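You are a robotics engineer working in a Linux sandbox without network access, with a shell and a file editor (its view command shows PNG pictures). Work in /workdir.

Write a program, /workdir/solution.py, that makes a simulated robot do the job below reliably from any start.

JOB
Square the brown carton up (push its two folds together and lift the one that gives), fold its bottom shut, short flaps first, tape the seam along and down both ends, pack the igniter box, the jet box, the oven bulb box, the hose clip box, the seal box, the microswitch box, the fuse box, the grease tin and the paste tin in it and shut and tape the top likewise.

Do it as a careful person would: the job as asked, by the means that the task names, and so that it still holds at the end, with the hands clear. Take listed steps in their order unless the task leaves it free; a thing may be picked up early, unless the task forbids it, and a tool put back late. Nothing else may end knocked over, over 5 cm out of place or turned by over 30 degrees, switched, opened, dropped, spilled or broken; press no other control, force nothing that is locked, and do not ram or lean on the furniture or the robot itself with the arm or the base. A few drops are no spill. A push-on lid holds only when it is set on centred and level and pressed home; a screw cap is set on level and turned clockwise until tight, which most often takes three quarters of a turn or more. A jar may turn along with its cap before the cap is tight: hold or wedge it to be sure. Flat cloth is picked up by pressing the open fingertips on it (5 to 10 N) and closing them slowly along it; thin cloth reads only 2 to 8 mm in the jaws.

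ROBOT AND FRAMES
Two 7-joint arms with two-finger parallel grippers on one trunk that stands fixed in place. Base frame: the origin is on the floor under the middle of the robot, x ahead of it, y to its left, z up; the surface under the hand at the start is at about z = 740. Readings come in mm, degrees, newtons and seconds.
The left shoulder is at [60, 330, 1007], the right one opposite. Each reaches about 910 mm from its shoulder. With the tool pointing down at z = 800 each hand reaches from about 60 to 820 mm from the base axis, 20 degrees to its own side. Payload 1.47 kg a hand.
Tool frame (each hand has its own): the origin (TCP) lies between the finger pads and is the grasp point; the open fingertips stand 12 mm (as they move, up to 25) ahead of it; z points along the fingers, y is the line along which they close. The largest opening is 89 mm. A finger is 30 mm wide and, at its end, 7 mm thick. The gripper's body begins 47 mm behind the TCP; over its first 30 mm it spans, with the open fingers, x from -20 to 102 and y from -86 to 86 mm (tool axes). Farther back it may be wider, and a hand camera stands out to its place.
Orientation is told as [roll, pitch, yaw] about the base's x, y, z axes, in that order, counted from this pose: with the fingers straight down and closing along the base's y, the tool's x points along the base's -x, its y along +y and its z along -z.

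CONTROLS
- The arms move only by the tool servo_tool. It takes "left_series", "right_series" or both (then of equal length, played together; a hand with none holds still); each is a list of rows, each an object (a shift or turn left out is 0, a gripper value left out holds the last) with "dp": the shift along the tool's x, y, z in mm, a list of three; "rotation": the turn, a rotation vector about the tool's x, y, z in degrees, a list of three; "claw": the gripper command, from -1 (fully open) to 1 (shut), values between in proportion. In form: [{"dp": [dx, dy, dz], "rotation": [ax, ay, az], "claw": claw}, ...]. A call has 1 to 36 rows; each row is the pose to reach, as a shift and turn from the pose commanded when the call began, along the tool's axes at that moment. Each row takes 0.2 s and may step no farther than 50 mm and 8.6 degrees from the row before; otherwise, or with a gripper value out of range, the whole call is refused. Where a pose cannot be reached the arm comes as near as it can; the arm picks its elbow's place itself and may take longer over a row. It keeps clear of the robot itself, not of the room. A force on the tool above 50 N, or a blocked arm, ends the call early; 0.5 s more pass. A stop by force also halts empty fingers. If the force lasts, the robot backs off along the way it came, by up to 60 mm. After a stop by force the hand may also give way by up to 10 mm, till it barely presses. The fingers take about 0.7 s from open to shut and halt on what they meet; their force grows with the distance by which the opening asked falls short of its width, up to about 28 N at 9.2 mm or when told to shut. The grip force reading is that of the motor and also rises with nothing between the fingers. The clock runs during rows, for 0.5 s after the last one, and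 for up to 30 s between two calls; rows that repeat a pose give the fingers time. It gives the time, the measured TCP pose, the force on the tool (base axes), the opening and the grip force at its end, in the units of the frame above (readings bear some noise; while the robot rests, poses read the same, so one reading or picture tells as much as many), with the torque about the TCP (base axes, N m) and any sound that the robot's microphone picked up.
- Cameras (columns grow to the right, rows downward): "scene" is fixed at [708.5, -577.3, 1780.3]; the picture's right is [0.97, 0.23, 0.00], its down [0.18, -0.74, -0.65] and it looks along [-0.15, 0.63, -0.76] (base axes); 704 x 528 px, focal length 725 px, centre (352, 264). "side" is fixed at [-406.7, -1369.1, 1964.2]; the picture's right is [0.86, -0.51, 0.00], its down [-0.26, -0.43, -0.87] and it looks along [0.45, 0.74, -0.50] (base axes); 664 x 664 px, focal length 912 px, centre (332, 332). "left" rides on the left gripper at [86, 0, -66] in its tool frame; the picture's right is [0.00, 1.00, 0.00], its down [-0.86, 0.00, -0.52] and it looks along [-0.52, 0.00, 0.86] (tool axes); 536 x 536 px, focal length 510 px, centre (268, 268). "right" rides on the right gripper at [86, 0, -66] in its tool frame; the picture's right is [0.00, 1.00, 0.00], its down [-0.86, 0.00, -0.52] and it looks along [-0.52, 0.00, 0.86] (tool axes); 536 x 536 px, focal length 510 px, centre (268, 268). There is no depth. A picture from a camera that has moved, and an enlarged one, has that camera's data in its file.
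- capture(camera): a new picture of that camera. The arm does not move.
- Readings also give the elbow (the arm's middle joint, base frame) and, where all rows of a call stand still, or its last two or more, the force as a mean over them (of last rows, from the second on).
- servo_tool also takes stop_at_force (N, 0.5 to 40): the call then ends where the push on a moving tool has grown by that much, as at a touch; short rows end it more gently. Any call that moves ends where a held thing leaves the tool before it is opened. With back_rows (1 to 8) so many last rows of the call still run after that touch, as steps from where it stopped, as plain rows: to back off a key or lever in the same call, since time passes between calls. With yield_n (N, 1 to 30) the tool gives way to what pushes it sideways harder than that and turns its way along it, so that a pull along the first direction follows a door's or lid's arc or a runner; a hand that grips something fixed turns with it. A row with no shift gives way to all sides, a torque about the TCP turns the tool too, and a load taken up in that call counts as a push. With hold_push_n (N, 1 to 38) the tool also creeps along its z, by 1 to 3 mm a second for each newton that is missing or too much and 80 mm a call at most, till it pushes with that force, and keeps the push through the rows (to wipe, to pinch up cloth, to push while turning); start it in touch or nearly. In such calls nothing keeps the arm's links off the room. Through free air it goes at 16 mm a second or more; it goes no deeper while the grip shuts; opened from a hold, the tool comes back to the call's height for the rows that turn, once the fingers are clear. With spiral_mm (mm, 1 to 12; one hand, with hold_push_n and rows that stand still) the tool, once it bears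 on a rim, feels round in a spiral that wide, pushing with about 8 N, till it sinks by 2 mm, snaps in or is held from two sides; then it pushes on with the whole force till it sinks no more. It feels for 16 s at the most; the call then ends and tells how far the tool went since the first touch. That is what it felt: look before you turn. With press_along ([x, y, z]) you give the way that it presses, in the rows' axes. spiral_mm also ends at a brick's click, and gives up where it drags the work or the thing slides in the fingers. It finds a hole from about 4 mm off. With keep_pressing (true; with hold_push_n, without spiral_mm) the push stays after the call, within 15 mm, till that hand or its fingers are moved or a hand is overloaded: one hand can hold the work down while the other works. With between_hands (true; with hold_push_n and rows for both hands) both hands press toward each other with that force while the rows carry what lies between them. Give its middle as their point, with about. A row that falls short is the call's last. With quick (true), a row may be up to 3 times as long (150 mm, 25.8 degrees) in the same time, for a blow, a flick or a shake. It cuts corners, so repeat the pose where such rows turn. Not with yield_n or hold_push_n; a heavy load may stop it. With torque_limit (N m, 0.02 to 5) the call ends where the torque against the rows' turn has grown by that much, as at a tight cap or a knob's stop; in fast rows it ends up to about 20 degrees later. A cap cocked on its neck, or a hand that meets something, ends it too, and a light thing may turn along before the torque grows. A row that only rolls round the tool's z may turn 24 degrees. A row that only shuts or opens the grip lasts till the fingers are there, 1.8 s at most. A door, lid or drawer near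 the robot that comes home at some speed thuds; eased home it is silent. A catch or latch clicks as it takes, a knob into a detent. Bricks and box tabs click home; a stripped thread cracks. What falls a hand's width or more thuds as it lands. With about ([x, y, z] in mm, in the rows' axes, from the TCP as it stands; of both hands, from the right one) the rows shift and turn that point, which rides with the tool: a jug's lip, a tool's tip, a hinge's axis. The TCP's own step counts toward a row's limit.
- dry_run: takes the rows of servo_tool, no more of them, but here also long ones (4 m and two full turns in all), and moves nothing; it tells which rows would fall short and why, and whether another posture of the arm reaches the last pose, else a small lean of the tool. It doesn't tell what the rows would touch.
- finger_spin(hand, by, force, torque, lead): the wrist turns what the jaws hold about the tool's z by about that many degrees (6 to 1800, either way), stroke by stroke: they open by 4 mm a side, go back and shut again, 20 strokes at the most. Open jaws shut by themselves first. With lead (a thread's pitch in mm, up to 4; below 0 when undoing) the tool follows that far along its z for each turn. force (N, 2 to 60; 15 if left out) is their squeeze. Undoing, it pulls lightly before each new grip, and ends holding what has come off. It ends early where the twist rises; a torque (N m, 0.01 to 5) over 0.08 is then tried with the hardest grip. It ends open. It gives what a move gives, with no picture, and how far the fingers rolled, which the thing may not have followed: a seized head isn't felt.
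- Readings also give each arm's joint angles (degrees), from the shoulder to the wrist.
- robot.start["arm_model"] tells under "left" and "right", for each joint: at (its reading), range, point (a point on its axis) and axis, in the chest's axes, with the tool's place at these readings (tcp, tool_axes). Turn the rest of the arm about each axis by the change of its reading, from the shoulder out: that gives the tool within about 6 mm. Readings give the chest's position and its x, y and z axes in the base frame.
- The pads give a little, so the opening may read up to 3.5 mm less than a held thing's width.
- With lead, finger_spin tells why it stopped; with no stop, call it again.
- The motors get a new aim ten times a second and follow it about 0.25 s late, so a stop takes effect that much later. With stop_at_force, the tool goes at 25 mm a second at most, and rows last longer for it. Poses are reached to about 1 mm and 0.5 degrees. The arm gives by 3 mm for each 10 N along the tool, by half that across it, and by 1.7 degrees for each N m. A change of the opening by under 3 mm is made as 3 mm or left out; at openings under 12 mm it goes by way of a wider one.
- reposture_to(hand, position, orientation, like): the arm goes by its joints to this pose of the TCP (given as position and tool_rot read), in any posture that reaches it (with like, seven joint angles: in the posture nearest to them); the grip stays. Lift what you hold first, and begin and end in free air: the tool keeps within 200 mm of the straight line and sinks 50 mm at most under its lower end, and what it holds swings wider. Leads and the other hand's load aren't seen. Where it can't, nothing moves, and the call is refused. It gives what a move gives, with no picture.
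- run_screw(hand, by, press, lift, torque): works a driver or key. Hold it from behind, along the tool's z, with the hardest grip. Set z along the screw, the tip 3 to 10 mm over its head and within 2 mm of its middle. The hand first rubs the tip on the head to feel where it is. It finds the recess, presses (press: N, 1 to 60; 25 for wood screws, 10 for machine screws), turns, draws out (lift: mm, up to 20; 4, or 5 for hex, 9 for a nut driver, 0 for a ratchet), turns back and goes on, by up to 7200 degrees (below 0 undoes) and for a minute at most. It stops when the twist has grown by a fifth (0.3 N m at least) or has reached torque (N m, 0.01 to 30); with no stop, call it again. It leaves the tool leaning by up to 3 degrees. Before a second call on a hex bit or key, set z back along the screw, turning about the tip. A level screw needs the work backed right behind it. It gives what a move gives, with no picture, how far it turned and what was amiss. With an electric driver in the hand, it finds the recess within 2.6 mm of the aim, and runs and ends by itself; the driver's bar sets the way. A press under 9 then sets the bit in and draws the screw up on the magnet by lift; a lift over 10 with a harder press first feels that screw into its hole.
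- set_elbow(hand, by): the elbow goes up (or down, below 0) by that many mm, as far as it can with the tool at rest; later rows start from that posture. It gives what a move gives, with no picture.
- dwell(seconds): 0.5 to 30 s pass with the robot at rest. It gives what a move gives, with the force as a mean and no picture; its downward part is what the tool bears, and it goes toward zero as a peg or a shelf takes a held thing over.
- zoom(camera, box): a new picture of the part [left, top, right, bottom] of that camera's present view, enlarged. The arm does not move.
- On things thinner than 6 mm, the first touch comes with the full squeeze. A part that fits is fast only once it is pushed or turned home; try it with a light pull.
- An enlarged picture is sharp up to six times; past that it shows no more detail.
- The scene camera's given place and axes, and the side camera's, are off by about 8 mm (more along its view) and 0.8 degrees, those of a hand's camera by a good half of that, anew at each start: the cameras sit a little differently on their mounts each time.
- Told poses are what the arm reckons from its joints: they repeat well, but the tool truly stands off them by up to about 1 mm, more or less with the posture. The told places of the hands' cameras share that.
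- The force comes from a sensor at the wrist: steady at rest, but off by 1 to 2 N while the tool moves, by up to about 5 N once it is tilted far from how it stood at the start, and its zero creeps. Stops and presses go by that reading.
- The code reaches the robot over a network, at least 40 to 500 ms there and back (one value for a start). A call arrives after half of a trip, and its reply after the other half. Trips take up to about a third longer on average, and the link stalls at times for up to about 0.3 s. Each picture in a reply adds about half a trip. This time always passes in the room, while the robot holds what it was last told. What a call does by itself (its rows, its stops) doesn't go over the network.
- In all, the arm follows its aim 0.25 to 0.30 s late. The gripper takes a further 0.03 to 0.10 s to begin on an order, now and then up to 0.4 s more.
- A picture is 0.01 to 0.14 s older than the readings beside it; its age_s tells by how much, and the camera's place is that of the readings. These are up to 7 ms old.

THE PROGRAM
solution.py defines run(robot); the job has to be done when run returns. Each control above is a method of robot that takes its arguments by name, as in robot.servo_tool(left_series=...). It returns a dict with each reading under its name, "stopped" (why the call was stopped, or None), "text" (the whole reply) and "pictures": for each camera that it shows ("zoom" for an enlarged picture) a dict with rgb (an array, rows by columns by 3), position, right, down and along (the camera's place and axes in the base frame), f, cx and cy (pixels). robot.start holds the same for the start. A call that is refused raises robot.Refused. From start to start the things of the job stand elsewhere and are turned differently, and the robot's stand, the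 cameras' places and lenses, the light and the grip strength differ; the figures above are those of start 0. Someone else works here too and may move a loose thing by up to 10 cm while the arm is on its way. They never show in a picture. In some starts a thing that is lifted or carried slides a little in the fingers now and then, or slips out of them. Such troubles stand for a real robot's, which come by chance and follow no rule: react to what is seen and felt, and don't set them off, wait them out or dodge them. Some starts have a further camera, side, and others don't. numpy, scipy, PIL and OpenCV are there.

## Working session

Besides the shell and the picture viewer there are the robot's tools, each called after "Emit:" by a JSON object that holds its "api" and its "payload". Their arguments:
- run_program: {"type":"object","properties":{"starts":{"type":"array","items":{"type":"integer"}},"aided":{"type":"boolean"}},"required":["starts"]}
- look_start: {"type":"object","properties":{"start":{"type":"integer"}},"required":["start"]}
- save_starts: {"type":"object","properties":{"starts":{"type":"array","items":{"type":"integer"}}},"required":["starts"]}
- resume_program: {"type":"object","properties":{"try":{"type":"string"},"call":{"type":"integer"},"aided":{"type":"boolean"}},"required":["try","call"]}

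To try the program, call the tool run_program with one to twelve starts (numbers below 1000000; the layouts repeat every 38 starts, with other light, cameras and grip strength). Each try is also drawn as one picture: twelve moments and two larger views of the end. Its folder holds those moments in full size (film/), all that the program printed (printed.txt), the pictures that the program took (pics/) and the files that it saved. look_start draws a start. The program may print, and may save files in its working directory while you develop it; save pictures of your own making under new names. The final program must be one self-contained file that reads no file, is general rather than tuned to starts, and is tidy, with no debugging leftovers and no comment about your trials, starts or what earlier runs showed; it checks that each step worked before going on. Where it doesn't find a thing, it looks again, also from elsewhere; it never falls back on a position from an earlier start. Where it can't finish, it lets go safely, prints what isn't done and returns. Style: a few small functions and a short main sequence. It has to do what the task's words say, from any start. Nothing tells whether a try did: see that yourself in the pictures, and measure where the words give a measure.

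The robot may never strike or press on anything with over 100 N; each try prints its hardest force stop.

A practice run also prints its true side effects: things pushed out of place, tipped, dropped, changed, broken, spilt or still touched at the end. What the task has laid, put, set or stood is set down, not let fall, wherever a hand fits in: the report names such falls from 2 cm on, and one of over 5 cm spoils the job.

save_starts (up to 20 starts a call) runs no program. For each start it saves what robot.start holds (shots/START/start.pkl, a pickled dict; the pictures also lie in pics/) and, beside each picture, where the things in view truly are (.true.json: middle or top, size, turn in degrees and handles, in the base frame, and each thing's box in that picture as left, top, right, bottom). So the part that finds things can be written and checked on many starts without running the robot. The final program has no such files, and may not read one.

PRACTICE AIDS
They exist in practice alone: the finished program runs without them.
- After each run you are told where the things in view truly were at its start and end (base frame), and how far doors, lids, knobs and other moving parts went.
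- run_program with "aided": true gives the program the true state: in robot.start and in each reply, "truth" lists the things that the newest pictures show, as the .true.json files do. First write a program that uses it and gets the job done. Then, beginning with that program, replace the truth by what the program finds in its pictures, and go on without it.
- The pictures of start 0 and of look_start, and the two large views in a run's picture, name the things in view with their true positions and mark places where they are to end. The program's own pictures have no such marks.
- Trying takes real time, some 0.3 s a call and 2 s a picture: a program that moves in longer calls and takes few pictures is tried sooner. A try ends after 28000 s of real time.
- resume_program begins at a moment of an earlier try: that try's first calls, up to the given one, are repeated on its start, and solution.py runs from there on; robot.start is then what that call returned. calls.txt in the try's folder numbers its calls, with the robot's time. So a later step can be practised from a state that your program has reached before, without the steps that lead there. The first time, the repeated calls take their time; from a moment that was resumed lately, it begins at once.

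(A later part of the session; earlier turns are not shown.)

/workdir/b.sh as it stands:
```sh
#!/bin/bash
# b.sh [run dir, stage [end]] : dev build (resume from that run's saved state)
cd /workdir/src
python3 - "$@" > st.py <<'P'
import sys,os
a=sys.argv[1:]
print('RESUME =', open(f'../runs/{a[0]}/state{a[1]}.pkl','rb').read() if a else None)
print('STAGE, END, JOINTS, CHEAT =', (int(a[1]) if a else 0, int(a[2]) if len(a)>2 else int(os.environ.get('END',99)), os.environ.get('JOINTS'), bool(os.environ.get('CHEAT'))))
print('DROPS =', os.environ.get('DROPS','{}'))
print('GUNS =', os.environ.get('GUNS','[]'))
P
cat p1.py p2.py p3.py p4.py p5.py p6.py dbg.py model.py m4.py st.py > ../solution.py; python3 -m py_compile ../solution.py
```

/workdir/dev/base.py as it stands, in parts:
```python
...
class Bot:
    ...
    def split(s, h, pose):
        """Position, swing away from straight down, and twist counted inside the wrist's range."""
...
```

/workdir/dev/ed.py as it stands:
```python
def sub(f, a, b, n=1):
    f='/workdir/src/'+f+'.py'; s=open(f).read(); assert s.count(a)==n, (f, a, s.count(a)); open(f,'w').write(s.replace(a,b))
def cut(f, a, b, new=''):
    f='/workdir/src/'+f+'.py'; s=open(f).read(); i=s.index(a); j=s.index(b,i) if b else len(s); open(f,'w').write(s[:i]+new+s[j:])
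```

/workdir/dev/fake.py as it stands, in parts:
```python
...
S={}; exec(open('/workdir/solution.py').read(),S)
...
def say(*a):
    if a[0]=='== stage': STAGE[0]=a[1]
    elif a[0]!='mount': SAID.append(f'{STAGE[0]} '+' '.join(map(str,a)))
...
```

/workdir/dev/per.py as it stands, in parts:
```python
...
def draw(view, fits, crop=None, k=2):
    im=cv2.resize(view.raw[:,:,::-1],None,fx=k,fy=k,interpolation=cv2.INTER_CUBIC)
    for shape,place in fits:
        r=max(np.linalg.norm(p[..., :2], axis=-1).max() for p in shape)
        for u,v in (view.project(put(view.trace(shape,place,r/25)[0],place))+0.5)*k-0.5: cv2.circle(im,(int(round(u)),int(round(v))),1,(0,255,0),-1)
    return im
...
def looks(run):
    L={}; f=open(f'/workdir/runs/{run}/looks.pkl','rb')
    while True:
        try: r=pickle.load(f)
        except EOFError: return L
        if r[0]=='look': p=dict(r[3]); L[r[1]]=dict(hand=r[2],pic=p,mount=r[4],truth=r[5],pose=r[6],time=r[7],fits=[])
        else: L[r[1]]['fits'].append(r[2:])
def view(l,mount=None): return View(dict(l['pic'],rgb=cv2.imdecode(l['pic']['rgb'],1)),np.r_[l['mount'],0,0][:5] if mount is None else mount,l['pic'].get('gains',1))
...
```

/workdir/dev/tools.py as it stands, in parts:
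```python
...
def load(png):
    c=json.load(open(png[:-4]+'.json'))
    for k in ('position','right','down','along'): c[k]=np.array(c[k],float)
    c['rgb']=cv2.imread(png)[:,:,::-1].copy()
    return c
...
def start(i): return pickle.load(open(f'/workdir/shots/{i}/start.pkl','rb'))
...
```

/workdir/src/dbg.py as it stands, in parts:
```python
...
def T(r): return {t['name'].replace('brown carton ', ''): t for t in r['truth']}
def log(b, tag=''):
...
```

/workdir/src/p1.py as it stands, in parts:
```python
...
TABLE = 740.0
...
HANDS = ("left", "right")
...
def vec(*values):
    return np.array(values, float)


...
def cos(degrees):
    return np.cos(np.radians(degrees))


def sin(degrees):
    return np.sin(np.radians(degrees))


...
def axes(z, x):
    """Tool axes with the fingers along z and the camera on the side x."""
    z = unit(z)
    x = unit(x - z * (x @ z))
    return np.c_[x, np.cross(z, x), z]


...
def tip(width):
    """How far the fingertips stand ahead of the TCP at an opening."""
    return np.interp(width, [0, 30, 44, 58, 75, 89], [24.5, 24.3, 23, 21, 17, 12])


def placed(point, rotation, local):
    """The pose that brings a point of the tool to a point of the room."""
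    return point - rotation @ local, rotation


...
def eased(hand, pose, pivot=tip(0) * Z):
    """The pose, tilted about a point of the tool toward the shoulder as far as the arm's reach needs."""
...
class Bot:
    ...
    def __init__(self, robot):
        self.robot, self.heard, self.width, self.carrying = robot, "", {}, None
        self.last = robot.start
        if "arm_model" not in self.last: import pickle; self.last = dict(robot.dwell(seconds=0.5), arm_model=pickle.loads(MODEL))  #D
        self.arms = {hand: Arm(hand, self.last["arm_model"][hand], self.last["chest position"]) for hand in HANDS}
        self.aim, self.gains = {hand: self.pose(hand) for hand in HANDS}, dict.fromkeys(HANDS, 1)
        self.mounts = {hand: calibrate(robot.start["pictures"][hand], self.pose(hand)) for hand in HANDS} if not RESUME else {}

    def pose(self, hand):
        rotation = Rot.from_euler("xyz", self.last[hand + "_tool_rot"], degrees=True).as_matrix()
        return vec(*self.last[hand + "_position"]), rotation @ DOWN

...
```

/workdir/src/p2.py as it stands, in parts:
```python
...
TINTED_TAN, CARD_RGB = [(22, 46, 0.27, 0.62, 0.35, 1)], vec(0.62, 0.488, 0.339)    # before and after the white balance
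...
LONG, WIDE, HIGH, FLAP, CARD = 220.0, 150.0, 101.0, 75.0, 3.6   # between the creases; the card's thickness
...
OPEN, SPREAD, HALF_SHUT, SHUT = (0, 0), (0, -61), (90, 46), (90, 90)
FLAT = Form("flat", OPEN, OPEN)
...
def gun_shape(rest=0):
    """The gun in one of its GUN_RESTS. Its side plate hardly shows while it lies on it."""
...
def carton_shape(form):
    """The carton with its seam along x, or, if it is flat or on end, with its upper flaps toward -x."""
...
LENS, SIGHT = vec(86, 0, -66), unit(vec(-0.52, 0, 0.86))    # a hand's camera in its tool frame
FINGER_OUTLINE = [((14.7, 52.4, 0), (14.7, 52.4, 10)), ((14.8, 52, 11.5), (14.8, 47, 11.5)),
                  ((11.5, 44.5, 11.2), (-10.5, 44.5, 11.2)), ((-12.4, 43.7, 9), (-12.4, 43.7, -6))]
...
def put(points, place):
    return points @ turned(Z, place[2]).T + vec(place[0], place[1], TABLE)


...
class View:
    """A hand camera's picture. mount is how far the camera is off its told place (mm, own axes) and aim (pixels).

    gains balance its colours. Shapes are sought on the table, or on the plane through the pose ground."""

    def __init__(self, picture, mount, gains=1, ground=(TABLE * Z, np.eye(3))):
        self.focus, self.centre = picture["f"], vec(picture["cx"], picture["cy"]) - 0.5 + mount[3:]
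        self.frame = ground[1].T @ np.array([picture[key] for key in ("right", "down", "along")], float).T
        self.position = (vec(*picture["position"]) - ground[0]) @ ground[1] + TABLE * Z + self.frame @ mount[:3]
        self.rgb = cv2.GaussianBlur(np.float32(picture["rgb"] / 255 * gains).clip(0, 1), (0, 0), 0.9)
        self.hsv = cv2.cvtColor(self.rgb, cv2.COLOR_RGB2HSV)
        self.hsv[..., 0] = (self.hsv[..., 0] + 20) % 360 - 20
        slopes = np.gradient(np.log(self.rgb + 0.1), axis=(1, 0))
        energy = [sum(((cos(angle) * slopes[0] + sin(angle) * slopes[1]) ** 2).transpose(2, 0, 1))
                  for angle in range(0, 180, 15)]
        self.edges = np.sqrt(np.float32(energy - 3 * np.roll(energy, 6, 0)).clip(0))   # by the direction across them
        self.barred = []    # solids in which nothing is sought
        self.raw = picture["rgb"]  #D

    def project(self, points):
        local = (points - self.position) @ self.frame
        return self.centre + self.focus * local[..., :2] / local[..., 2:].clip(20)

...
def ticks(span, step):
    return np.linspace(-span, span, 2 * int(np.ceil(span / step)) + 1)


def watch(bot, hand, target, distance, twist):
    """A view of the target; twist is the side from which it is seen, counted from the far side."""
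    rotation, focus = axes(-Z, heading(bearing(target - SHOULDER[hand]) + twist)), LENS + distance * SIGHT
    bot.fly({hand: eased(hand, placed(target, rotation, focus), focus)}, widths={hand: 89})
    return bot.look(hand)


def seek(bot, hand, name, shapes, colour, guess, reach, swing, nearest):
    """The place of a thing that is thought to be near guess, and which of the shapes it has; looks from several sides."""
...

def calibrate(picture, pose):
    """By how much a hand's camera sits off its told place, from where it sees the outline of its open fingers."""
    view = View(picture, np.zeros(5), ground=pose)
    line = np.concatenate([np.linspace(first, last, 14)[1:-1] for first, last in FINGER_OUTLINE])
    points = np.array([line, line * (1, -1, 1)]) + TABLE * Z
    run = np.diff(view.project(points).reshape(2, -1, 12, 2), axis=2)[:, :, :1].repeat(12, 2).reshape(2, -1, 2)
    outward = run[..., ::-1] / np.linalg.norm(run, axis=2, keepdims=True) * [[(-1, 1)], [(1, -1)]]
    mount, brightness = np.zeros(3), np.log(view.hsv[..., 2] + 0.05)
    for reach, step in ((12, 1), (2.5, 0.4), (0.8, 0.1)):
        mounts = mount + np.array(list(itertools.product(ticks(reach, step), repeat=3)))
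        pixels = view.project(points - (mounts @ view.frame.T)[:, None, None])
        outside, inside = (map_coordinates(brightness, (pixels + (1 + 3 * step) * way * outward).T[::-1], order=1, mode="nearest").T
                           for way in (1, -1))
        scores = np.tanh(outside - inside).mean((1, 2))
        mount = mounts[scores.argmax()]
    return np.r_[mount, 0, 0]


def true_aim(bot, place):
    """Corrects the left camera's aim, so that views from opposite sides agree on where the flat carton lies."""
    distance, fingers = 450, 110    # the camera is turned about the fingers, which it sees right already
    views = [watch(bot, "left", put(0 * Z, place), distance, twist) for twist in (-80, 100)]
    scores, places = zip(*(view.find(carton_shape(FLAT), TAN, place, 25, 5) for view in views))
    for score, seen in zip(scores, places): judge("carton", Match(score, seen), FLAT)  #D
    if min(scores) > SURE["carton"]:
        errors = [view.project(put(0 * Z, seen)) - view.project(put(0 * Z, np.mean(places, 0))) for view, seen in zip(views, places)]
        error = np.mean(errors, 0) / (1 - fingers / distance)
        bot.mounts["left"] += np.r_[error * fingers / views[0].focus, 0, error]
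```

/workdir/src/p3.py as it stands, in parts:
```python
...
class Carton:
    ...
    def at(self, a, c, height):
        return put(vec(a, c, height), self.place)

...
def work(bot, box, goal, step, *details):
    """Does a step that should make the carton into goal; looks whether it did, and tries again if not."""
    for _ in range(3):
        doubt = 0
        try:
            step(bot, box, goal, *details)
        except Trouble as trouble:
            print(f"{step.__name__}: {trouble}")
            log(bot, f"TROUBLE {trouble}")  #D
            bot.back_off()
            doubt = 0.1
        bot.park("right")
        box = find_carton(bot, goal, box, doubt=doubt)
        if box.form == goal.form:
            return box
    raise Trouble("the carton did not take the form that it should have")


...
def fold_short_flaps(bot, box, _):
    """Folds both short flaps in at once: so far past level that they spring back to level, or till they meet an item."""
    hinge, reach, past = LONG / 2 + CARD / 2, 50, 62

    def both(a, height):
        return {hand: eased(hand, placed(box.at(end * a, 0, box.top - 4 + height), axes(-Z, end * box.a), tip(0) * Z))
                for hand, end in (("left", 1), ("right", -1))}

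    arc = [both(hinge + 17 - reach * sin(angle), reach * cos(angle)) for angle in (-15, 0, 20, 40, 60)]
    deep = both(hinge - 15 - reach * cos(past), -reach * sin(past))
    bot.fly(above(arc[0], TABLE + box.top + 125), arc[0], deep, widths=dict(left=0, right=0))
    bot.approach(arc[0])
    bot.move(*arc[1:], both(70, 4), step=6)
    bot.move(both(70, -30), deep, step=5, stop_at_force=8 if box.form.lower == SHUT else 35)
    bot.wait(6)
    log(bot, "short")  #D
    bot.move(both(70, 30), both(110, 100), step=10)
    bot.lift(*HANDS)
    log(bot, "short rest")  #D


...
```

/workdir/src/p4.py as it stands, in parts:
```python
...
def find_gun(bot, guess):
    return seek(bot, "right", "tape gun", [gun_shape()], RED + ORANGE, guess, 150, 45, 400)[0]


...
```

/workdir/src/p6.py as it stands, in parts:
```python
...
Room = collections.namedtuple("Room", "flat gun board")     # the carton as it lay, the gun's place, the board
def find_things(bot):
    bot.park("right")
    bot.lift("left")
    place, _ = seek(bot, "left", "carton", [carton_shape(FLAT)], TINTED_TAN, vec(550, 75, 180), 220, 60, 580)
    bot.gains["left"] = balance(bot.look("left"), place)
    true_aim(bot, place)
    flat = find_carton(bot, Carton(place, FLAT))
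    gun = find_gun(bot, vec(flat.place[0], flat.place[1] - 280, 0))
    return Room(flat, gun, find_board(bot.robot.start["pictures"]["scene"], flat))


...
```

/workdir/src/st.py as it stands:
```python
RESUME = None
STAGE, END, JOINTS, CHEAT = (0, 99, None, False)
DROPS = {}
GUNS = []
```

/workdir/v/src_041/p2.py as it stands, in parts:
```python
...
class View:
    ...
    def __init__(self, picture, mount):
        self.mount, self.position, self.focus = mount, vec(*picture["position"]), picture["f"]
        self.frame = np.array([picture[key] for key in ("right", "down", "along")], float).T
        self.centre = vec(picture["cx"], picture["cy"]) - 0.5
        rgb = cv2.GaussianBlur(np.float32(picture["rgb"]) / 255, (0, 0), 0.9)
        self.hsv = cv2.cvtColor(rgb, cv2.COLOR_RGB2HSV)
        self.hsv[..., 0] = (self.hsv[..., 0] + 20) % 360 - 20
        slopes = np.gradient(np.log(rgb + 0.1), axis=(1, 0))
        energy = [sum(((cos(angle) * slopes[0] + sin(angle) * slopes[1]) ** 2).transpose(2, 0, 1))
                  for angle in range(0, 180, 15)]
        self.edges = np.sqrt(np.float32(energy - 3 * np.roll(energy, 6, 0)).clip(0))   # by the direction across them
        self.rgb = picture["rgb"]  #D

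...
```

```bash
cd /workdir/dev && cat > /tmp/g.py <<'E'
from per import *
L=looks('064_start51'); l=L[13]; v=view(l); f=l['fits'][0]
print(f, L[12]['fits'][0])
a=draw(v,[(gun_shape(),f[3])],k=1); b=draw(v,[(gun_shape(),L[12]['fits'][0][3])],k=1)
cv2.imwrite('/workdir/v/a.png',np.hstack([a,b]))
E
cp /tmp/g.py g1.py && python3 g1.py
```

```text
('tape gun', None, np.float32(0.7624341), array([ 540.6, -299. ,  -12. ]), array([ 535., -296.,  -13.])) ('tape gun', 0, np.float32(1.0809947), array([ 535.7, -300.2,  -12.6]), array([ 535., -296.,  -13.]))
```

View /workdir/v/a.png

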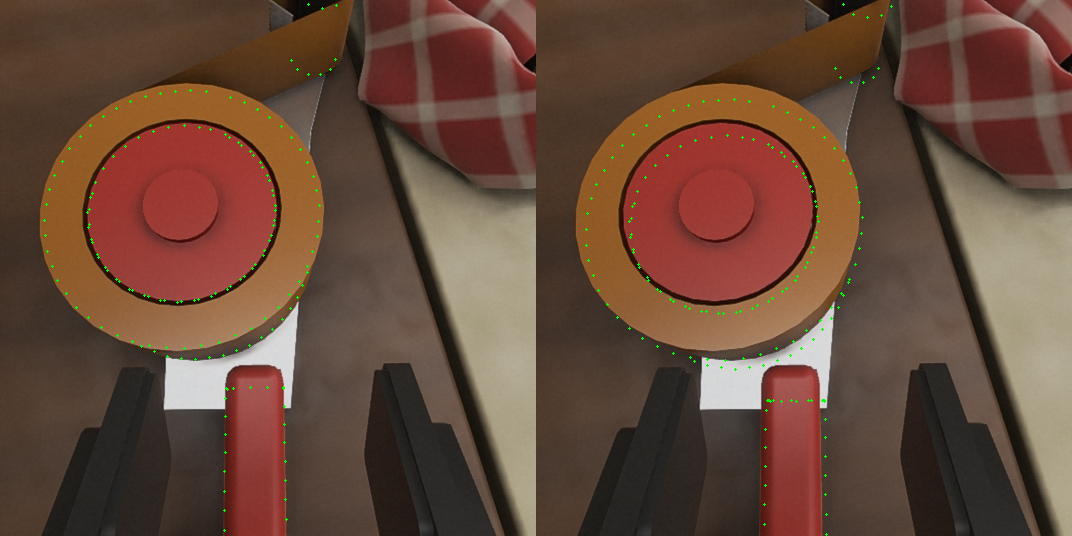

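```bash
cd /workdir/dev && cat > g2.py <<'E'
from per import *
import glob,os
seen=set()
for d in sorted(glob.glob('/workdir/runs/0[56]*'),reverse=True):
    s=d.split('start')[1]
    if s in seen or not os.path.exists(d+'/looks.pkl'): continue
    try: L=looks(os.path.basename(d))
    except Exception as e: continue
    out=[]
    for k,l in L.items():
        for f in l['fits']:
            if f[0]=='tape gun' and f[1] is None and f[4] is not None: out.append(f'{f[2]:.2f} {f[3]-f[4]}'); m=l['mount']; fo=l['pic']['f']
    if out: seen.add(s); print(os.path.basename(d),m,round(fo),out[:2])
E
python3 g2.py | cut -c1-170
```

```text
064_start65 [-3.2  0.9  3.5  0.   0. ] 510 ['1.04 [ 2.6  0.1 -1. ]']
064_start51 [ 2.8 -8.3 -0.5  0.   0. ] 510 ['0.76 [ 5.6 -3.   1. ]']
064_start46 [3.2 2.2 1.8 0.  0. ] 510 ['1.02 [ 2.1  1.8 -0.3]', '1.01 [ 1.7  1.6 -0.5]']
064_start44 [ 2.4  0.  -2.6  0.   0. ] 510 ['1.03 [ 2.7  0.1 -0.3]', '1.04 [2.2 0.4 0.1]']
062_start6 [-3.  -4.7 -0.3  0.   0. ] 510 ['1.02 [ 4.1  0.  -1.4]', '1.03 [ 4.8 -0.6  0.3]']
060_start8 [-4.1 -2.   1.4  0.   0. ] 510 ['1.03 [ 2.3  1.4 -0.1]', '1.03 [ 2.2  0.9 -0.2]']
060_start27 [ 2.1 -4.9 -5.1  0.   0. ] 510 ['1.02 [ 3.3  1.1 -0.8]', '1.02 [ 2.5  1.3 -0.9]']
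060_start13 [0.4 0.8 2.6 0.  0. ] 510 ['0.99 [2.1 0.3 0.4]']
058_start37 [ 3.9  1.1 -3.6] 510 ['1.15 [ 2.4  1.8 -0.6]']
058_start33 [ 1.3 -0.5  0.2] 510 ['1.15 [1.5 1.4 0. ]']
058_start18 [-0.4  0.2 -2.4] 510 ['1.09 [3.6 0.9 0.1]']
057_start11 [-3.2 -4.7 -4. ] 510 ['1.08 [ 2.5  1.1 -0.8]', '1.17 [ 1.2  2.2 -0.8]']
055_start10 [-0.9 -3.1  0.7] 510 ['1.12 [ 2.9  2.  -1. ]', '1.03 [ 3.4  2.2 -1.9]']
052_start21 [-5.9  1.8  2.7] 510 ['1.14 [ 1.1 -0.6  0.1]']
051_start23 [ -1.   -3.9 -12.5] 510 ['1.03 [ 6.9 -5.2 -0.5]', '0.99 [ 7.1 -2.6 -0.5]']
051_start1 [ 3.5 -0.9  4.2] 510 ['1.09 [ 1.4  0.8 -0.6]', '1.05 [ 0.8  1.1 -0. ]']
```

```bash
cd /workdir/dev && ls ../runs/064_start51 ../runs/064_start51/pics | head -30; cat > g3.py <<'E'
from per import *
import sys
ims=[]
for run in sys.argv[1:]:
    L=looks(run); l=[l for l in L.values() if l['hand']=='right' and any(f[0]=='tape gun' and f[1]==0 for f in l['fits'])][0]
    pic=dict(l['pic'],rgb=cv2.imdecode(l['pic']['rgb'],1))
    m2=calibrate(pic,l['pose']); print(run,l['mount'],m2)
    v=View(pic,np.r_[l['mount'],0,0][:5],ground=l['pose'])
    line=np.concatenate([np.linspace(a,b,14)[1:-1] for a,b in FINGER_OUTLINE]); P=np.r_[line,line*(1,-1,1)]+TABLE*Z
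    im=cv2.resize((255*(pic['rgb'][:,:,::-1]/255)**0.6).astype(np.uint8),None,fx=2,fy=2,interpolation=cv2.INTER_CUBIC)
    for u,w in (v.project(P)+.5)*2-.5: cv2.circle(im,(int(round(u)),int(round(w))),1,(0,255,0),-1)
    ims.append(im[620:])
cv2.imwrite('/workdir/v/a.png',np.vstack(ims))
E
python3 g3.py 064_start51 051_start23
```

```text
../runs/064_start51:
calls.txt
film
film.png
log.txt
looks.pkl
pics
printed.txt
rec.pkl
solution.py
state0.pkl
state1.pkl
state2.pkl

../runs/064_start51/pics:
000_left.json
000_left.png
000_right.json
000_right.png
000_scene.json
000_scene.png
000_side.json
000_side.png
011_left.json
011_left.png
012_left.json
012_left.png
017_left.json
017_left.png
022_left.json
064_start51 [ 2.8 -8.3 -0.5  0.   0. ] [ 1.3 -6.3  4.4  0.   0. ]Traceback (most recent call last):
  File "/workdir/dev/g3.py", line 5, in <module>
    L=looks(run); l=[l for l in L.values() if l['hand']=='right' and any(f[0]=='tape gun' and f[1]==0 for f in l['fits'])][0]
                    ~~~~~~~~~~~~~~~~~~~~~~~~~~~~~~~~~~~~~~~~~~~~~~~~~~~~~~~~~~~~~~~~~~~~~~~~~~~~~~~~~~~~~~~~~~~~~~~~~~~~~~^^^
IndexError: list index out of range
```

View /workdir/v/a.png

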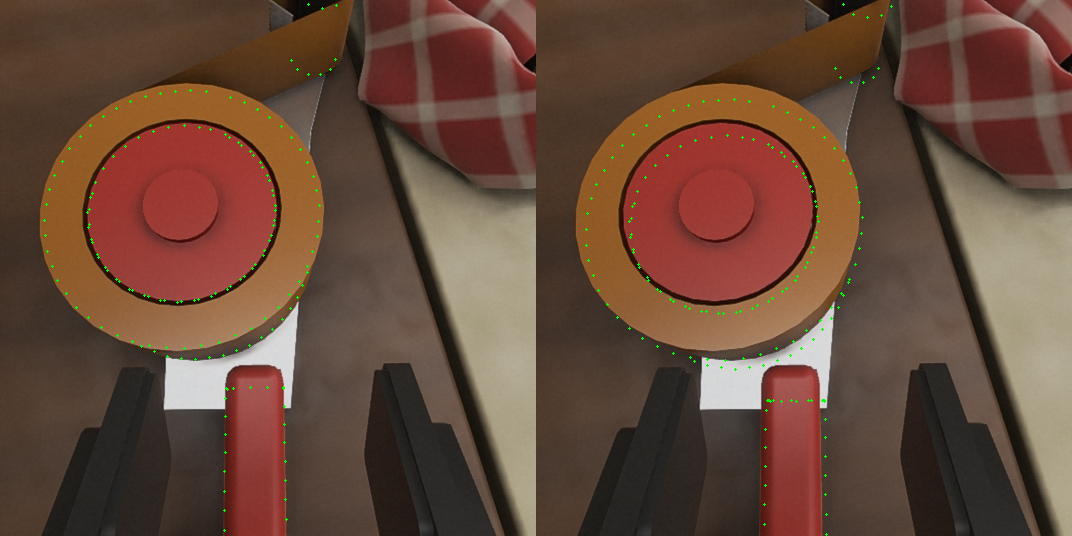

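```bash
cd /workdir/dev && cat > g3.py <<'E'
from per import *
import sys,json
def pic0(run,h):
    j=json.load(open(f'/workdir/runs/{run}/pics/000_{h}.json')); j['rgb']=cv2.imread(f'/workdir/runs/{run}/pics/000_{h}.png')[:,:,::-1]; return j
def pose_of(pic):
    fr=np.array([pic[k] for k in ('right','down','along')],float).T
    cam=np.array([[0,1,0],[-SIGHT[2],0,SIGHT[0]],SIGHT]).T
    R=Rot.from_matrix(fr@cam.T).as_matrix(); return vec(*pic['position'])-R@LENS,R
def show(pic,pose,m):
    v=View(pic,np.r_[m,0,0][:5],ground=pose)
    line=np.concatenate([np.linspace(a,b,14)[1:-1] for a,b in FINGER_OUTLINE]); P=np.r_[line,line*(1,-1,1)]+TABLE*Z
    im=cv2.resize((255*(pic['rgb'][:,:,::-1]/255)**0.6).astype(np.uint8),None,fx=2,fy=2,interpolation=cv2.INTER_CUBIC)
    for u,w in (v.project(P)+.5)*2-.5: cv2.circle(im,(int(round(u)),int(round(w))),1,(0,255,0),-1)
    return im[640:]
if __name__=='__main__':
  ims=[]
  for run in sys.argv[1:]:
    L=looks(run); p=pic0(run,'right'); print({k:v for k,v in p.items() if k in('f','cx','cy')})
    l=[l for l in L.values() if l['hand']=='right'][0]
    ims.append(show(p,pose_of(p),l['mount']))
  cv2.imwrite('/workdir/v/a.png',np.vstack(ims))
E
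python3 g3.py 064_start51 051_start23
```

```text
{'f': 510.3, 'cx': 268.0, 'cy': 268.0}
{'f': 510.3, 'cx': 268.0, 'cy': 268.0}
```

View /workdir/v/a.png

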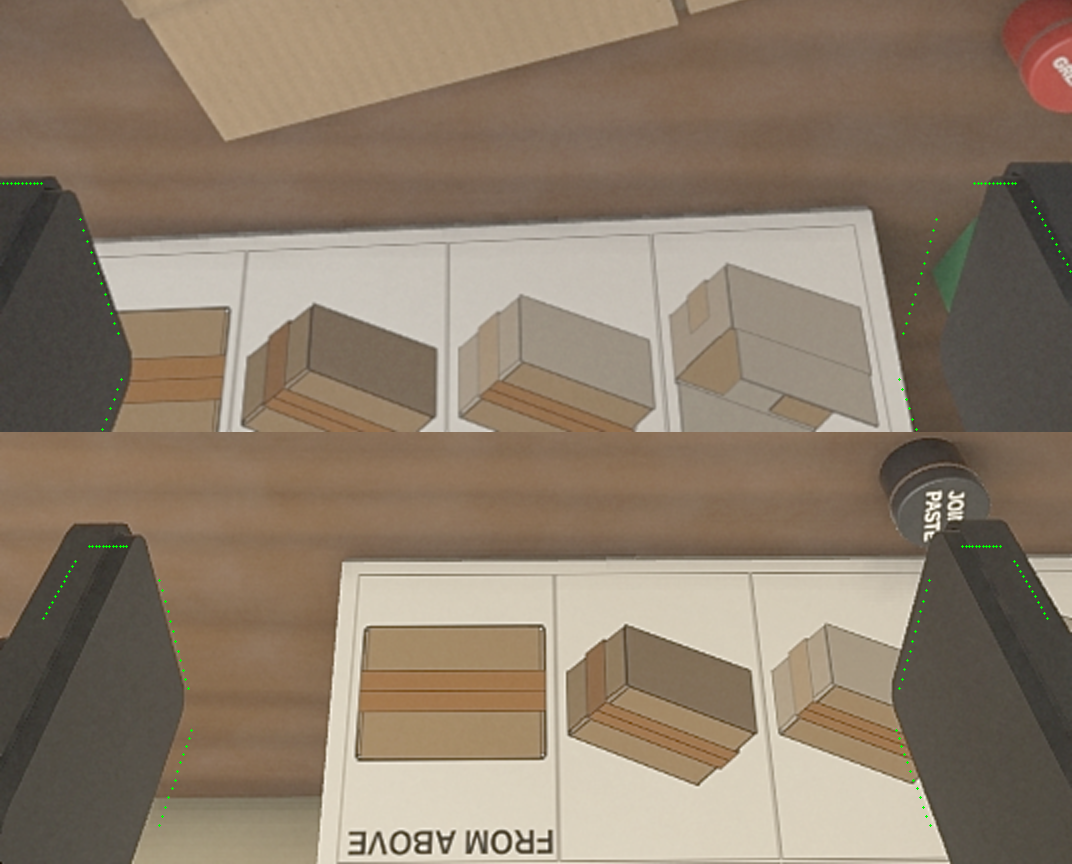

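```bash
cd /workdir/dev && cat > g4.py <<'E'
from g3 import *
import glob,os,time
from multiprocessing import Pool
def calibrate2(shots):
    views = [View(picture, np.zeros(5), ground=pose) for picture, pose in shots]
    view = views[0]
    line = np.concatenate([np.linspace(first, last, 14)[1:-1] for first, last in FINGER_OUTLINE])
    points = np.array([line, line * (1, -1, 1)]) + TABLE * Z
    run = np.diff(view.project(points).reshape(2, -1, 12, 2), axis=2)[:, :, :1].repeat(12, 2).reshape(2, -1, 2)
    outward = run[..., ::-1] / np.linalg.norm(run, axis=2, keepdims=True) * [[(-1, 1)], [(1, -1)]]
    mount = np.zeros(3)
    brightness=np.median([np.log(v.hsv[..., 2] + 0.05) for v in views],0) if MODE==0 else np.mean([np.log(v.hsv[..., 2] + 0.05) for v in views],0)
    for reach, step in ((20, 1), (2.5, 0.4), (0.8, 0.1)):
        mounts = mount + np.array(list(itertools.product(ticks(reach, step), repeat=3)))
        pixels = view.project(points - (mounts @ view.frame.T)[:, None, None])
        outside, inside = (map_coordinates(brightness, (pixels + (1 + 3 * step) * way * outward).T[::-1], order=1, mode="nearest").T
                           for way in (1, -1))
        scores = np.tanh(K*(outside - inside)).mean((1, 2))
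        mount = mounts[scores.argmax()]
    return mount,scores.max()
MODE=1;K=3
def job(run):
    L=looks(run); out=[]
    for h in HANDS:
        ls=[l for l in L.values() if l['hand']==h and any(f[0]=='carton' or f[0]=='tape gun' and f[1]==0 for f in l['fits'])]
        if not ls: continue
        sh=[(dict(l['pic'],rgb=cv2.imdecode(l['pic']['rgb'],1)),l['pose']) for l in ls]
        p=pic0(run,h); s0=(p,pose_of(p))
        old=calibrate(*s0)[:3]; a,sa=calibrate2(sh[:12]+[s0]); b,sb=calibrate2(sh[:2]+[s0]); c,sc=calibrate2(sh[:1]+[s0]); d,sd=calibrate2([s0])
        out.append(f'{run} {h[0]} n{len(sh)} all {a} {sa:.2f} | three {abs(b-a).max():.1f} two {abs(c-a).max():.1f} one {abs(d-a).max():.1f} old {abs(old-a).max():.1f}')
    return out
if __name__=='__main__':
    runs={}
    for d in sorted(glob.glob('/workdir/runs/0[56]*')):
        if os.path.exists(d+'/looks.pkl') and os.path.exists(d+'/state0.pkl') and os.path.exists(d+'/pics/000_left.json') and os.path.getsize(d+'/looks.pkl')>3e6: runs[d.split('start')[1]]=os.path.basename(d)
    with Pool(8) as p:
        for o in p.map(job,runs.values()): print('\n'.join(o))
E
nproc; OMP_NUM_THREADS=1 timeout 550 python3 g4.py
```

```text
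2
```

```bash
cd /workdir/dev && sed -i 's/Pool(8)/Pool(2)/; s/for o in p.map(job,runs.values()): print(.\\n..join(o))/XX/' g4.py && sed -i "s/        for o in p.map.*/        for o in p.imap(job,list(runs.values())[::-1]): print('\\\\n'.join(o),flush=True)/" g4.py && tail -4 g4.py && python3 - <<'E'
import re
s=open('/workdir/dev/g4.py').read()
s=s.replace("((20, 1), (2.5, 0.4), (0.8, 0.1))","((18, 1.5), (3, 0.5), (0.8, 0.1))")
open('/workdir/dev/g4.py','w').write(s)
E
OMP_NUM_THREADS=1 timeout 500 python3 g4.py
```

```text
    for d in sorted(glob.glob('/workdir/runs/0[56]*')):
        if os.path.exists(d+'/looks.pkl') and os.path.exists(d+'/state0.pkl') and os.path.exists(d+'/pics/000_left.json') and os.path.getsize(d+'/looks.pkl')>3e6: runs[d.split('start')[1]]=os.path.basename(d)
    with Pool(2) as p:
        XXTraceback (most recent call last):
  File "/workdir/dev/g4.py", line 37, in <module>
    XX
NameError: name 'XX' is not defined. Did you mean: 'X'?
```

```bash
cd /workdir/dev && python3 - <<'E'
s=open('g4.py').read()
s=s.replace("        XX","        for o in p.imap(job,list(runs.values())[::-1]): print('\\n'.join(o),flush=True)\n")
open('g4.py','w').write(s)
E
OMP_NUM_THREADS=1 timeout 500 python3 g4.py
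```

```text
064_start65 l n8 all [-1.8 -0.4 -6.3] 0.79 | three 0.1 two 0.1 one 0.4 old 0.5
064_start65 r n2 all [-3.   0.2  3.3] 0.58 | three 0.0 two 0.1 one 0.4 old 0.4
064_start51 l n8 all [-2.8 -1.  -0.1] 0.59 | three 0.1 two 0.1 one 0.5 old 0.7
064_start51 r n2 all [ 1.3 -6.3  4.3] 0.39 | three 0.0 two 0.1 one 5.2 old 5.2
064_start46 l n21 all [-1.1  1.9  0.7] 0.68 | three 0.2 two 0.2 one 0.5 old 0.4
064_start46 r n5 all [2.8 1.8 0.8] 0.67 | three 0.1 two 0.2 one 0.4 old 0.4
064_start44 l n21 all [ 1.8  2.7 -9. ] 0.84 | three 0.1 two 0.2 one 0.5 old 0.6
064_start44 r n4 all [ 1.7 -0.7 -3.4] 0.67 | three 0.1 two 0.2 one 0.7 old 0.7
060_start6 l n8 all [-2.1 -3.1  3.1] 0.49 | three 0.2 two 0.2 one 0.7 old 0.4
060_start6 r n8 all [-3.5 -4.  -0.1] 0.62 | three 0.2 two 0.1 one 0.9 old 0.9
060_start8 l n8 all [ 2.5 -0.5  2.5] 0.72 | three 0.1 two 0.1 one 0.8 old 0.8
060_start8 r n8 all [-5.  -1.4  1.6] 0.74 | three 0.0 two 0.2 one 0.9 old 1.0
058_start37 l n6 all [ 0.2 -7.4 -2.3] 0.75 | three 0.1 two 0.1 one 0.8 old 0.7
057_start33 l n20 all [ 0.5 -1.8  7.1] 0.48 | three 0.2 two 0.2 one 0.2 old 0.3
060_start27 l n9 all [ 0.7  2.4 -4.3] 0.71 | three 0.2 two 0.1 one 0.5 old 0.6
060_start27 r n12 all [ 2.1 -5.4 -5.5] 0.65 | three 0.0 two 0.0 one 0.5 old 0.5
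058_start18 l n6 all [ 1.3 -2.2 -3.4] 0.77 | three 0.1 two 0.1 one 0.4 old 0.3
057_start11 l n18 all [ 4.2  0.9 -0.1] 0.74 | three 0.3 two 0.4 one 0.6 old 0.5
051_start23 l n16 all [-1.2  0.8  3.8] 0.56 | three 0.1 two 0.1 one 0.3 old 0.4
051_start21 l n17 all [-3.4  3.  -0.1] 0.67 | three 0.0 two 0.1 one 0.4 old 0.4
060_start13 l n9 all [-2.4  2.9 -4.1] 0.67 | three 0.2 two 0.2 one 0.6 old 0.6
060_start13 r n12 all [-0.4  1.8  2.2] 0.62 | three 0.3 two 0.3 one 0.9 old 1.0
051_start1 l n16 all [-0.1 -4.3  1.8] 0.54 | three 0.1 two 0.2 one 1.0 old 0.9
```

```bash
cd /workdir/dev && cat ed.py | head -20 && python3 - <<'E'
from ed import *
sub('p1','''        self.mounts = {hand: calibrate(robot.start["pictures"][hand], self.pose(hand)) for hand in HANDS} if not RESUME else {}
''','''        self.mounts = {hand: np.zeros(5) for hand in HANDS}
''')
sub('p2','''(mm, own axes) and aim (pixels).

    gains balance its colours. Shapes are sought on the table, or on the plane through the pose ground."""

    def __init__(self, picture, mount, gains=1, ground=(TABLE * Z, np.eye(3))):''','''(mm, own axes) and aim (pixels).

    gains balance its colours. Shapes are sought on the table."""

    def __init__(self, picture, mount, gains=1):''')
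sub('p2','''        self.frame = ground[1].T @ np.array([picture[key] for key in ("right", "down", "along")], float).T
        self.position = (vec(*picture["position"]) - ground[0]) @ ground[1] + TABLE * Z + self.frame @ mount[:3]
''','''        self.frame = np.array([picture[key] for key in ("right", "down", "along")], float).T
        self.position = vec(*picture["position"]) + self.frame @ mount[:3]
''')
cut('p2','def calibrate(picture, pose):','def true_aim(','''def calibrate(bot, hand, target):
    """Finds how far a hand's camera sits off its told place, from its open fingers' outline against several grounds."""
    views = [watch(bot, hand, target, 450, twist if hand == "left" else -twist) for twist in (10, 55, 100)]
    view, brightness = views[-1], np.mean([np.log(view.hsv[..., 2] + 0.05) for view in views], 0)
    line = np.concatenate([np.linspace(first, last, 14)[1:-1] for first, last in FINGER_OUTLINE])
    points = bot.pose(hand)[0] + np.array([line, line * (1, -1, 1)]) @ bot.pose(hand)[1].T
    run = np.diff(view.project(points).reshape(2, -1, 12, 2), axis=2)[:, :, :1].repeat(12, 2).reshape(2, -1, 2)
    outward = run[..., ::-1] / np.linalg.norm(run, axis=2, keepdims=True) * [[(-1, 1)], [(1, -1)]]
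    for reach, step in ((18, 1.5), (3, 0.5), (0.8, 0.1)):
        shifts = np.array(list(itertools.product(ticks(reach, step), repeat=3)))
        pixels = view.project(points - ((bot.mounts[hand][:3] + shifts) @ view.frame.T)[:, None, None])
        outside, inside = (map_coordinates(brightness, (pixels + (1 + 3 * step) * way * outward).T[::-1], order=1, mode="nearest").T
                           for way in (1, -1))
        bot.mounts[hand][:3] += shifts[np.tanh(3 * (outside - inside)).mean((1, 2)).argmax()]
    say("mount", hand, bot.mounts[hand].round(1))  #D


''')
sub('p6','''    place, _ = seek(bot, "left", "carton", [carton_shape(FLAT)], TINTED_TAN, vec(550, 75, 180), 220, 60, 580)
''','''    middle = vec(550, 75, 180)      # of the table
    calibrate(bot, "left", put(0 * Z, middle))
    place, _ = seek(bot, "left", "carton", [carton_shape(FLAT)], TINTED_TAN, middle, 220, 60, 580)
''')
sub('p6','''    gun = find_gun(bot, vec(flat.place[0], flat.place[1] - 280, 0))
    return Room(flat, gun,''','''    beside = vec(flat.place[0], flat.place[1] - 280, 0)
    calibrate(bot, "right", put(0 * Z, beside))
    return Room(flat, find_gun(bot, beside),''')
sub('p3','''            doubt = 0.1
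''','''            doubt = 1 if step is fold_short_flaps else 0.1      # to fold these twice does no harm
''')
sub('p3','''    hinge, reach, past = LONG / 2 + CARD / 2, 50, 62

    def both(a, height):
        return {hand: eased(hand, placed(box.at(end * a, 0, box.top - 4 + height), axes(-Z, end * box.a), tip(0) * Z))
                for hand, end in (("left", 1), ("right", -1))}
''','''    hinge, reach, past = LONG / 2 + CARD / 2, 50, 62
    lean = 10 * (box.form.upper == SPREAD)      # takes the left wrist away from the right forearm

    def both(a, height):
        return {hand: eased(hand, placed(box.at(end * a, 0, box.top - 4 + height), axes(down, end * box.a), tip(0) * Z))
                for hand, end, down in (("left", 1, box.c * sin(lean) - Z * cos(lean)), ("right", -1, -Z))}
''')
E
sed -n 30,80p fake.py | cut -c1-220
```

```text
def sub(f, a, b, n=1):
    f='/workdir/src/'+f+'.py'; s=open(f).read(); assert s.count(a)==n, (f, a, s.count(a)); open(f,'w').write(s.replace(a,b))
def cut(f, a, b, new=''):
    f='/workdir/src/'+f+'.py'; s=open(f).read(); i=s.index(a); j=s.index(b,i) if b else len(s); open(f,'w').write(s[:i]+new+s[j:])
    def dwell(s,**k): return dict(s.state)
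    def set_elbow(s,hand,by):
        a=s.arm[hand]; q=s.q[hand]
        for _ in range(60):
            pp,RR,pts,axs=a.fk(q); n=np.linalg.svd(np.vstack([np.cross(axs,pp-pts).T/300,axs.T]))[2][-1]
            z=[a.fk(q+k*3*n)[2][3][2] for k in (-1,1)]; q2=q+3*n*(1 if z[1]>z[0] else -1)
            if max(z)<pts[3][2]+0.15 or (q2<a.lim[:,0]).any() or (q2>a.lim[:,1]).any(): break
            q=step(a,q2,*s.pose[hand])[0]
        s.q[hand]=q; s.report(hand); return dict(s.state)
    def reposture_to(s,hand,position,orientation,like):
        p,R=np.array(position),Rot.from_euler('xyz',orientation,degrees=True).as_matrix()@S['DOWN']
        x=s.worst.setdefault((s.who()[0]+'/fly',hand),collections.defaultdict(lambda:-1e9))
        for q in np.linspace(s.q[hand],like,6):
            pp,RR,pts,_=s.arm[hand].fk(q)
            m=dict(wall=max(pts[3][1]+110,pp[1]+60)-s.wall if hand=='left' else -540-min(pts[3][1],pp[1]),low=1060-pp[2]-15)
            if hand=='right' and s.who()[0][:7] in('tape_se','lay_gun'): m['inv']=-100*(RR@S['GUN_GRIP'].T)[2,2]
            for a,v in m.items(): x[a]=max(x[a],v)
        s.q[hand]=np.array(like); s.pose[hand]=p,R; s.report(hand)
        if hand[0] in TRACE: SAID.append(f'J FLY {hand[0]} {np.round(like).astype(int).tolist()} e{np.round(pts[3]).astype(int).tolist()} p{np.round(p).astype(int).tolist()}')
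        return dict(s.state)
    def who(s):
        f=sys._getframe(1); fr=[]
        while f: fr.append((f.f_code.co_name,f.f_lineno)); f=f.f_back
        names=[n for n,l in fr]; w=[n for n in names if n not in SKIP][0]
        return w+(str(STAGE[0]) if w in ('tumble','find_carton','work','shift','tape_seam') else ''),names
    def report(s,h):
        p,R=s.pose[h]; s.state[h+'_position']=p; s.state[h+'_tool_rot']=Rot.from_matrix(R@S['DOWN']).as_euler('xyz',degrees=True)
        s.state[h+'_joint angles']=list(s.q[h]); s.state[h+'_elbow']=list(s.arm[h].fk(s.q[h])[2][3]); s.state[h+'_grip_width']=s.w[h]+4 if h=='left' else 22
    def servo_tool(s,**k):
        who,names=s.who()
        busy=any(n in names for n in ('take_gun','lay_gun','tape_seam','square_up')) or 'fill' in names and 'work' not in names
        for h in ('left','right'):
            rows=k.get(h+'_series')
            if not rows: continue
            p0,R0=pp,pR=s.pose[h]; x=s.worst.setdefault((who,h),collections.defaultdict(lambda:-1e9))
            for r in rows:
                p,R=p0+R0@r['dp'],R0@Rot.from_rotvec(r['rotation'],degrees=True).as_matrix()
                assert np.linalg.norm(p-pp)<=50 and np.degrees(Rot.from_matrix(R@pR.T).magnitude())<=8.6,(who,s.i)
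                if 'claw' in r: s.w[h]=round((1-r['claw'])*44.5)
                pp,pR=p,R; q0=s.q[h]; q,pts,err=step(s.arm[h],q0,p,R); s.q[h]=q
                m=dict(q4=q[3],err=err,jump=np.abs(q-q0).max(),lim=-np.minimum(q-s.arm[h].lim[:,0],s.arm[h].lim[:,1]-q).min(),
                       wall=max(pts[3][1]+110,pts[5][1]+70,pts[6][1]+60)-s.wall if h=='left' else -540-pts[3:,1].min(),low=1100-pts[3][2])
                if not busy and p[2]<900: m['hit']=-S['gaps'](p+S['hand_points'](s.w[h])@R.T,s.items*(STAGE[0]<5 and 'fill' not in names or 'spread_long_flaps' in names)+s.gun).min()
                if TRACE and m.get('hit',-9)>0: H=S['hand_points'](s.w[h]); k=S['gaps'](p+H@R.T,s.items+s.gun).argmin(); SAID.append(f'HIT {who} {m["hit"]:.0f} {H[k].round()} {(p+R@H[k]).round()} {p.round()} {R[:,2].roun
                for a,v in m.items(): x[a]=max(x[a],v)
            s.pose[h]=p,R; s.report(h)
            if TRACE and (who,h)!=s.prev and h[0] in TRACE: SAID.append(f'J {who} {h[0]} {np.round(q).astype(int).tolist()} e{np.round(pts[3]).astype(int).tolist()} p{np.round(p).astype(int).tolist()} err {x["err"]:.0f}'
        return dict(s.state)
    def capture(s,**k): return dict(pictures=s.start['pictures'],truth=[dict(v,name=n) for n,v in s.t.items() if n in S['ITEMS'] or 'gun' in n])
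TRACE=''.join(a for a in sys.argv[1:] if a in ('l','r'))
for a in sys.argv[1:]:
```

```bash
cd /workdir/dev && sed -n 80,130p fake.py | cut -c1-260; cd .. && ./b.sh && cd dev && OMP_NUM_THREADS=1 timeout 560 python3 fake.py 2>&1 | cut -c1-260 | tail -42
```

```text
for a in sys.argv[1:]:
    if '=' in a: exec(a,S)
SAID=[]
STAGE=[0]; NOW={}
def say(*a):
    if a[0]=='== stage': STAGE[0]=a[1]
    elif a[0]!='mount': SAID.append(f'{STAGE[0]} '+' '.join(map(str,a)))
S['log']=S['record']=S['snap']=S['judge']=S['inside']=lambda *a:None; S['say']=say; S['Bot'].press=lambda *a:0.0; S['CHEAT']=False
S['open']=lambda *a:open('/dev/null','wb'); S['print']=say
class FV:
    def __init__(s,bot,hand): s.pose=bot.pose(hand)
    def find(s,shape,colour,guess,reach,swing): return S['Match'](1.2,NOW['gun'] if len(shape)==4 else NOW['flat'] if STAGE[0]<0 else guess)
    centre=0
    def project(s,P):
        d=(P-s.pose[0])@s.pose[1]-S['LENS']; return 510*np.array([d[1],d@[-.857,0,-.516]])/(d@S['SIGHT'])
def find_item(view,guesses,reach,swing):
    g=guesses[0]
    if reach<100: return 1.2,g
    t=NOW['t'][g.name]; p=np.r_[t['centre'][:2],t['yaw']]
    return 1.2*(abs(p-g.place)[:2].max()<reach),g.moved(p)
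_fb=S['find_board']
def fb(*a): x=_fb(*a); return x
S['find_board']=fb
def tl(bot,box,end,_t=S['tape_length']):
    try: _t(bot,box,end)
    except AttributeError: pass
    return 50
S['tape_length']=tl
_w=S['work']
def wk(bot,box,goal,step,*d):
    if goal.form.stand!='flat' and step.__name__ in ('tumble','shift'):
        P=np.concatenate([S['put'](S['block']((0,1),(0,1),(0,0),.1)@np.array([p[0,1]-p[0,0],p[0,3]-p[0,0],p[1,0]-p[0,0]])+p[0,0],goal.place) for p in S['carton_shape'](goal.form)])
        g=S['gaps'](P,bot.robot.items*(STAGE[0]<5)+bot.robot.gun).min()
        if g<10: SAID.append(f'{STAGE[0]} CARTON gap {g:.0f}')
    return _w(bot,box,goal,step,*d)
S['work']=wk; S['Bot'].force=lambda b,h:S['vec'](0,0,10)
S['calibrate']=lambda *a:np.zeros(5); S['true_aim']=lambda b,p:[S['watch'](b,'left',S['put'](0*S['Z'],p),450,t) for t in (-80,100)]; S['balance']=lambda *a:1
def stuck(p,box,_s=S['Packer'].stuck):
    r=_s(p,box); p.n=getattr(p,'n',0)+1
    if p.n==2: S['find_inside'](p.bot,box,'jet box',[]) if 0 else None
    return ['igniter box'] if p.n==2 and S.get('STUCK') else r
S['Packer'].stuck=stuck
S['Bot'].look=lambda bot,hand:FV(bot,hand); S['find_item']=find_item
def layout(i):
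    t={}
    for j in (i,i+38,i+76): t={**truth(j),**t}
    return t
def one(i):
    t=layout(i); c=t.get('brown carton'); SAID.clear(); STAGE[0]=-1
    if not c or any(n not in t for n in S['ITEMS']): return i,None,[]
    e=S['heading'](c['yaw']); m=np.array(c['centre'])+75*e
skip 2 skip 4 skip 28 skip 34 
find_things l  wall[5] 27@8,9@16,5@31
find_things/fly l  wall[5] 27@8,9@16,5@31
tumble0 l  q4[1] 166@10
fold_short_flaps/fly l  low[2] 91@23,90@14
take_gun r  q4[4] 168@13,168@11,167@17
grip_handle r  q4[3] 167@13,167@15,166@11
tape_seam2 r  lim[2] -0@10,-1@14
lay_gun/fly r  wall[5] 25@19,17@33,12@13
lay_gun r  q4[8] 169@24,169@1,169@18 err[1] 12@20
release_handle r  q4[8] 169@24,169@1,169@18 jump[1] 43@33
tumble3 r  q4[2] 166@33,166@19 hit[1] -6@21
fill/fly l  wall[1] 3@6
fill l  wall[3] 6@31,5@6,1@8
pick_up l  wall[2] 8@6,3@8
lower l  wall[3] 8@31,6@6,2@8
release l  wall[1] 8@31
tape_seam6 r  q4[1] 167@24 lim[4] -0@27,-1@16,-1@10 wall[5] 20@19,17@33,12@13
```

```bash
cd /workdir/dev && python3 - <<'E'
s=open('fake.py').read()
s=s.replace("S['calibrate']=lambda *a:np.zeros(5);","S['calibrate']=lambda b,h,p:[S['watch'](b,h,p,450,t if h=='left' else -t) for t in (10,55,100)];")
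open('fake.py','w').write(s)
E
OMP_NUM_THREADS=1 timeout 560 python3 fake.py 2>&1 | cut -c1-200 | grep -iE "find_things|short|strain|-1 |lambda" | head
```

```text
find_things l  wall[5] 27@8,9@16,5@31
find_things/fly l  wall[5] 27@8,9@16,5@31
fold_short_flaps/fly l  low[2] 91@23,90@14
```

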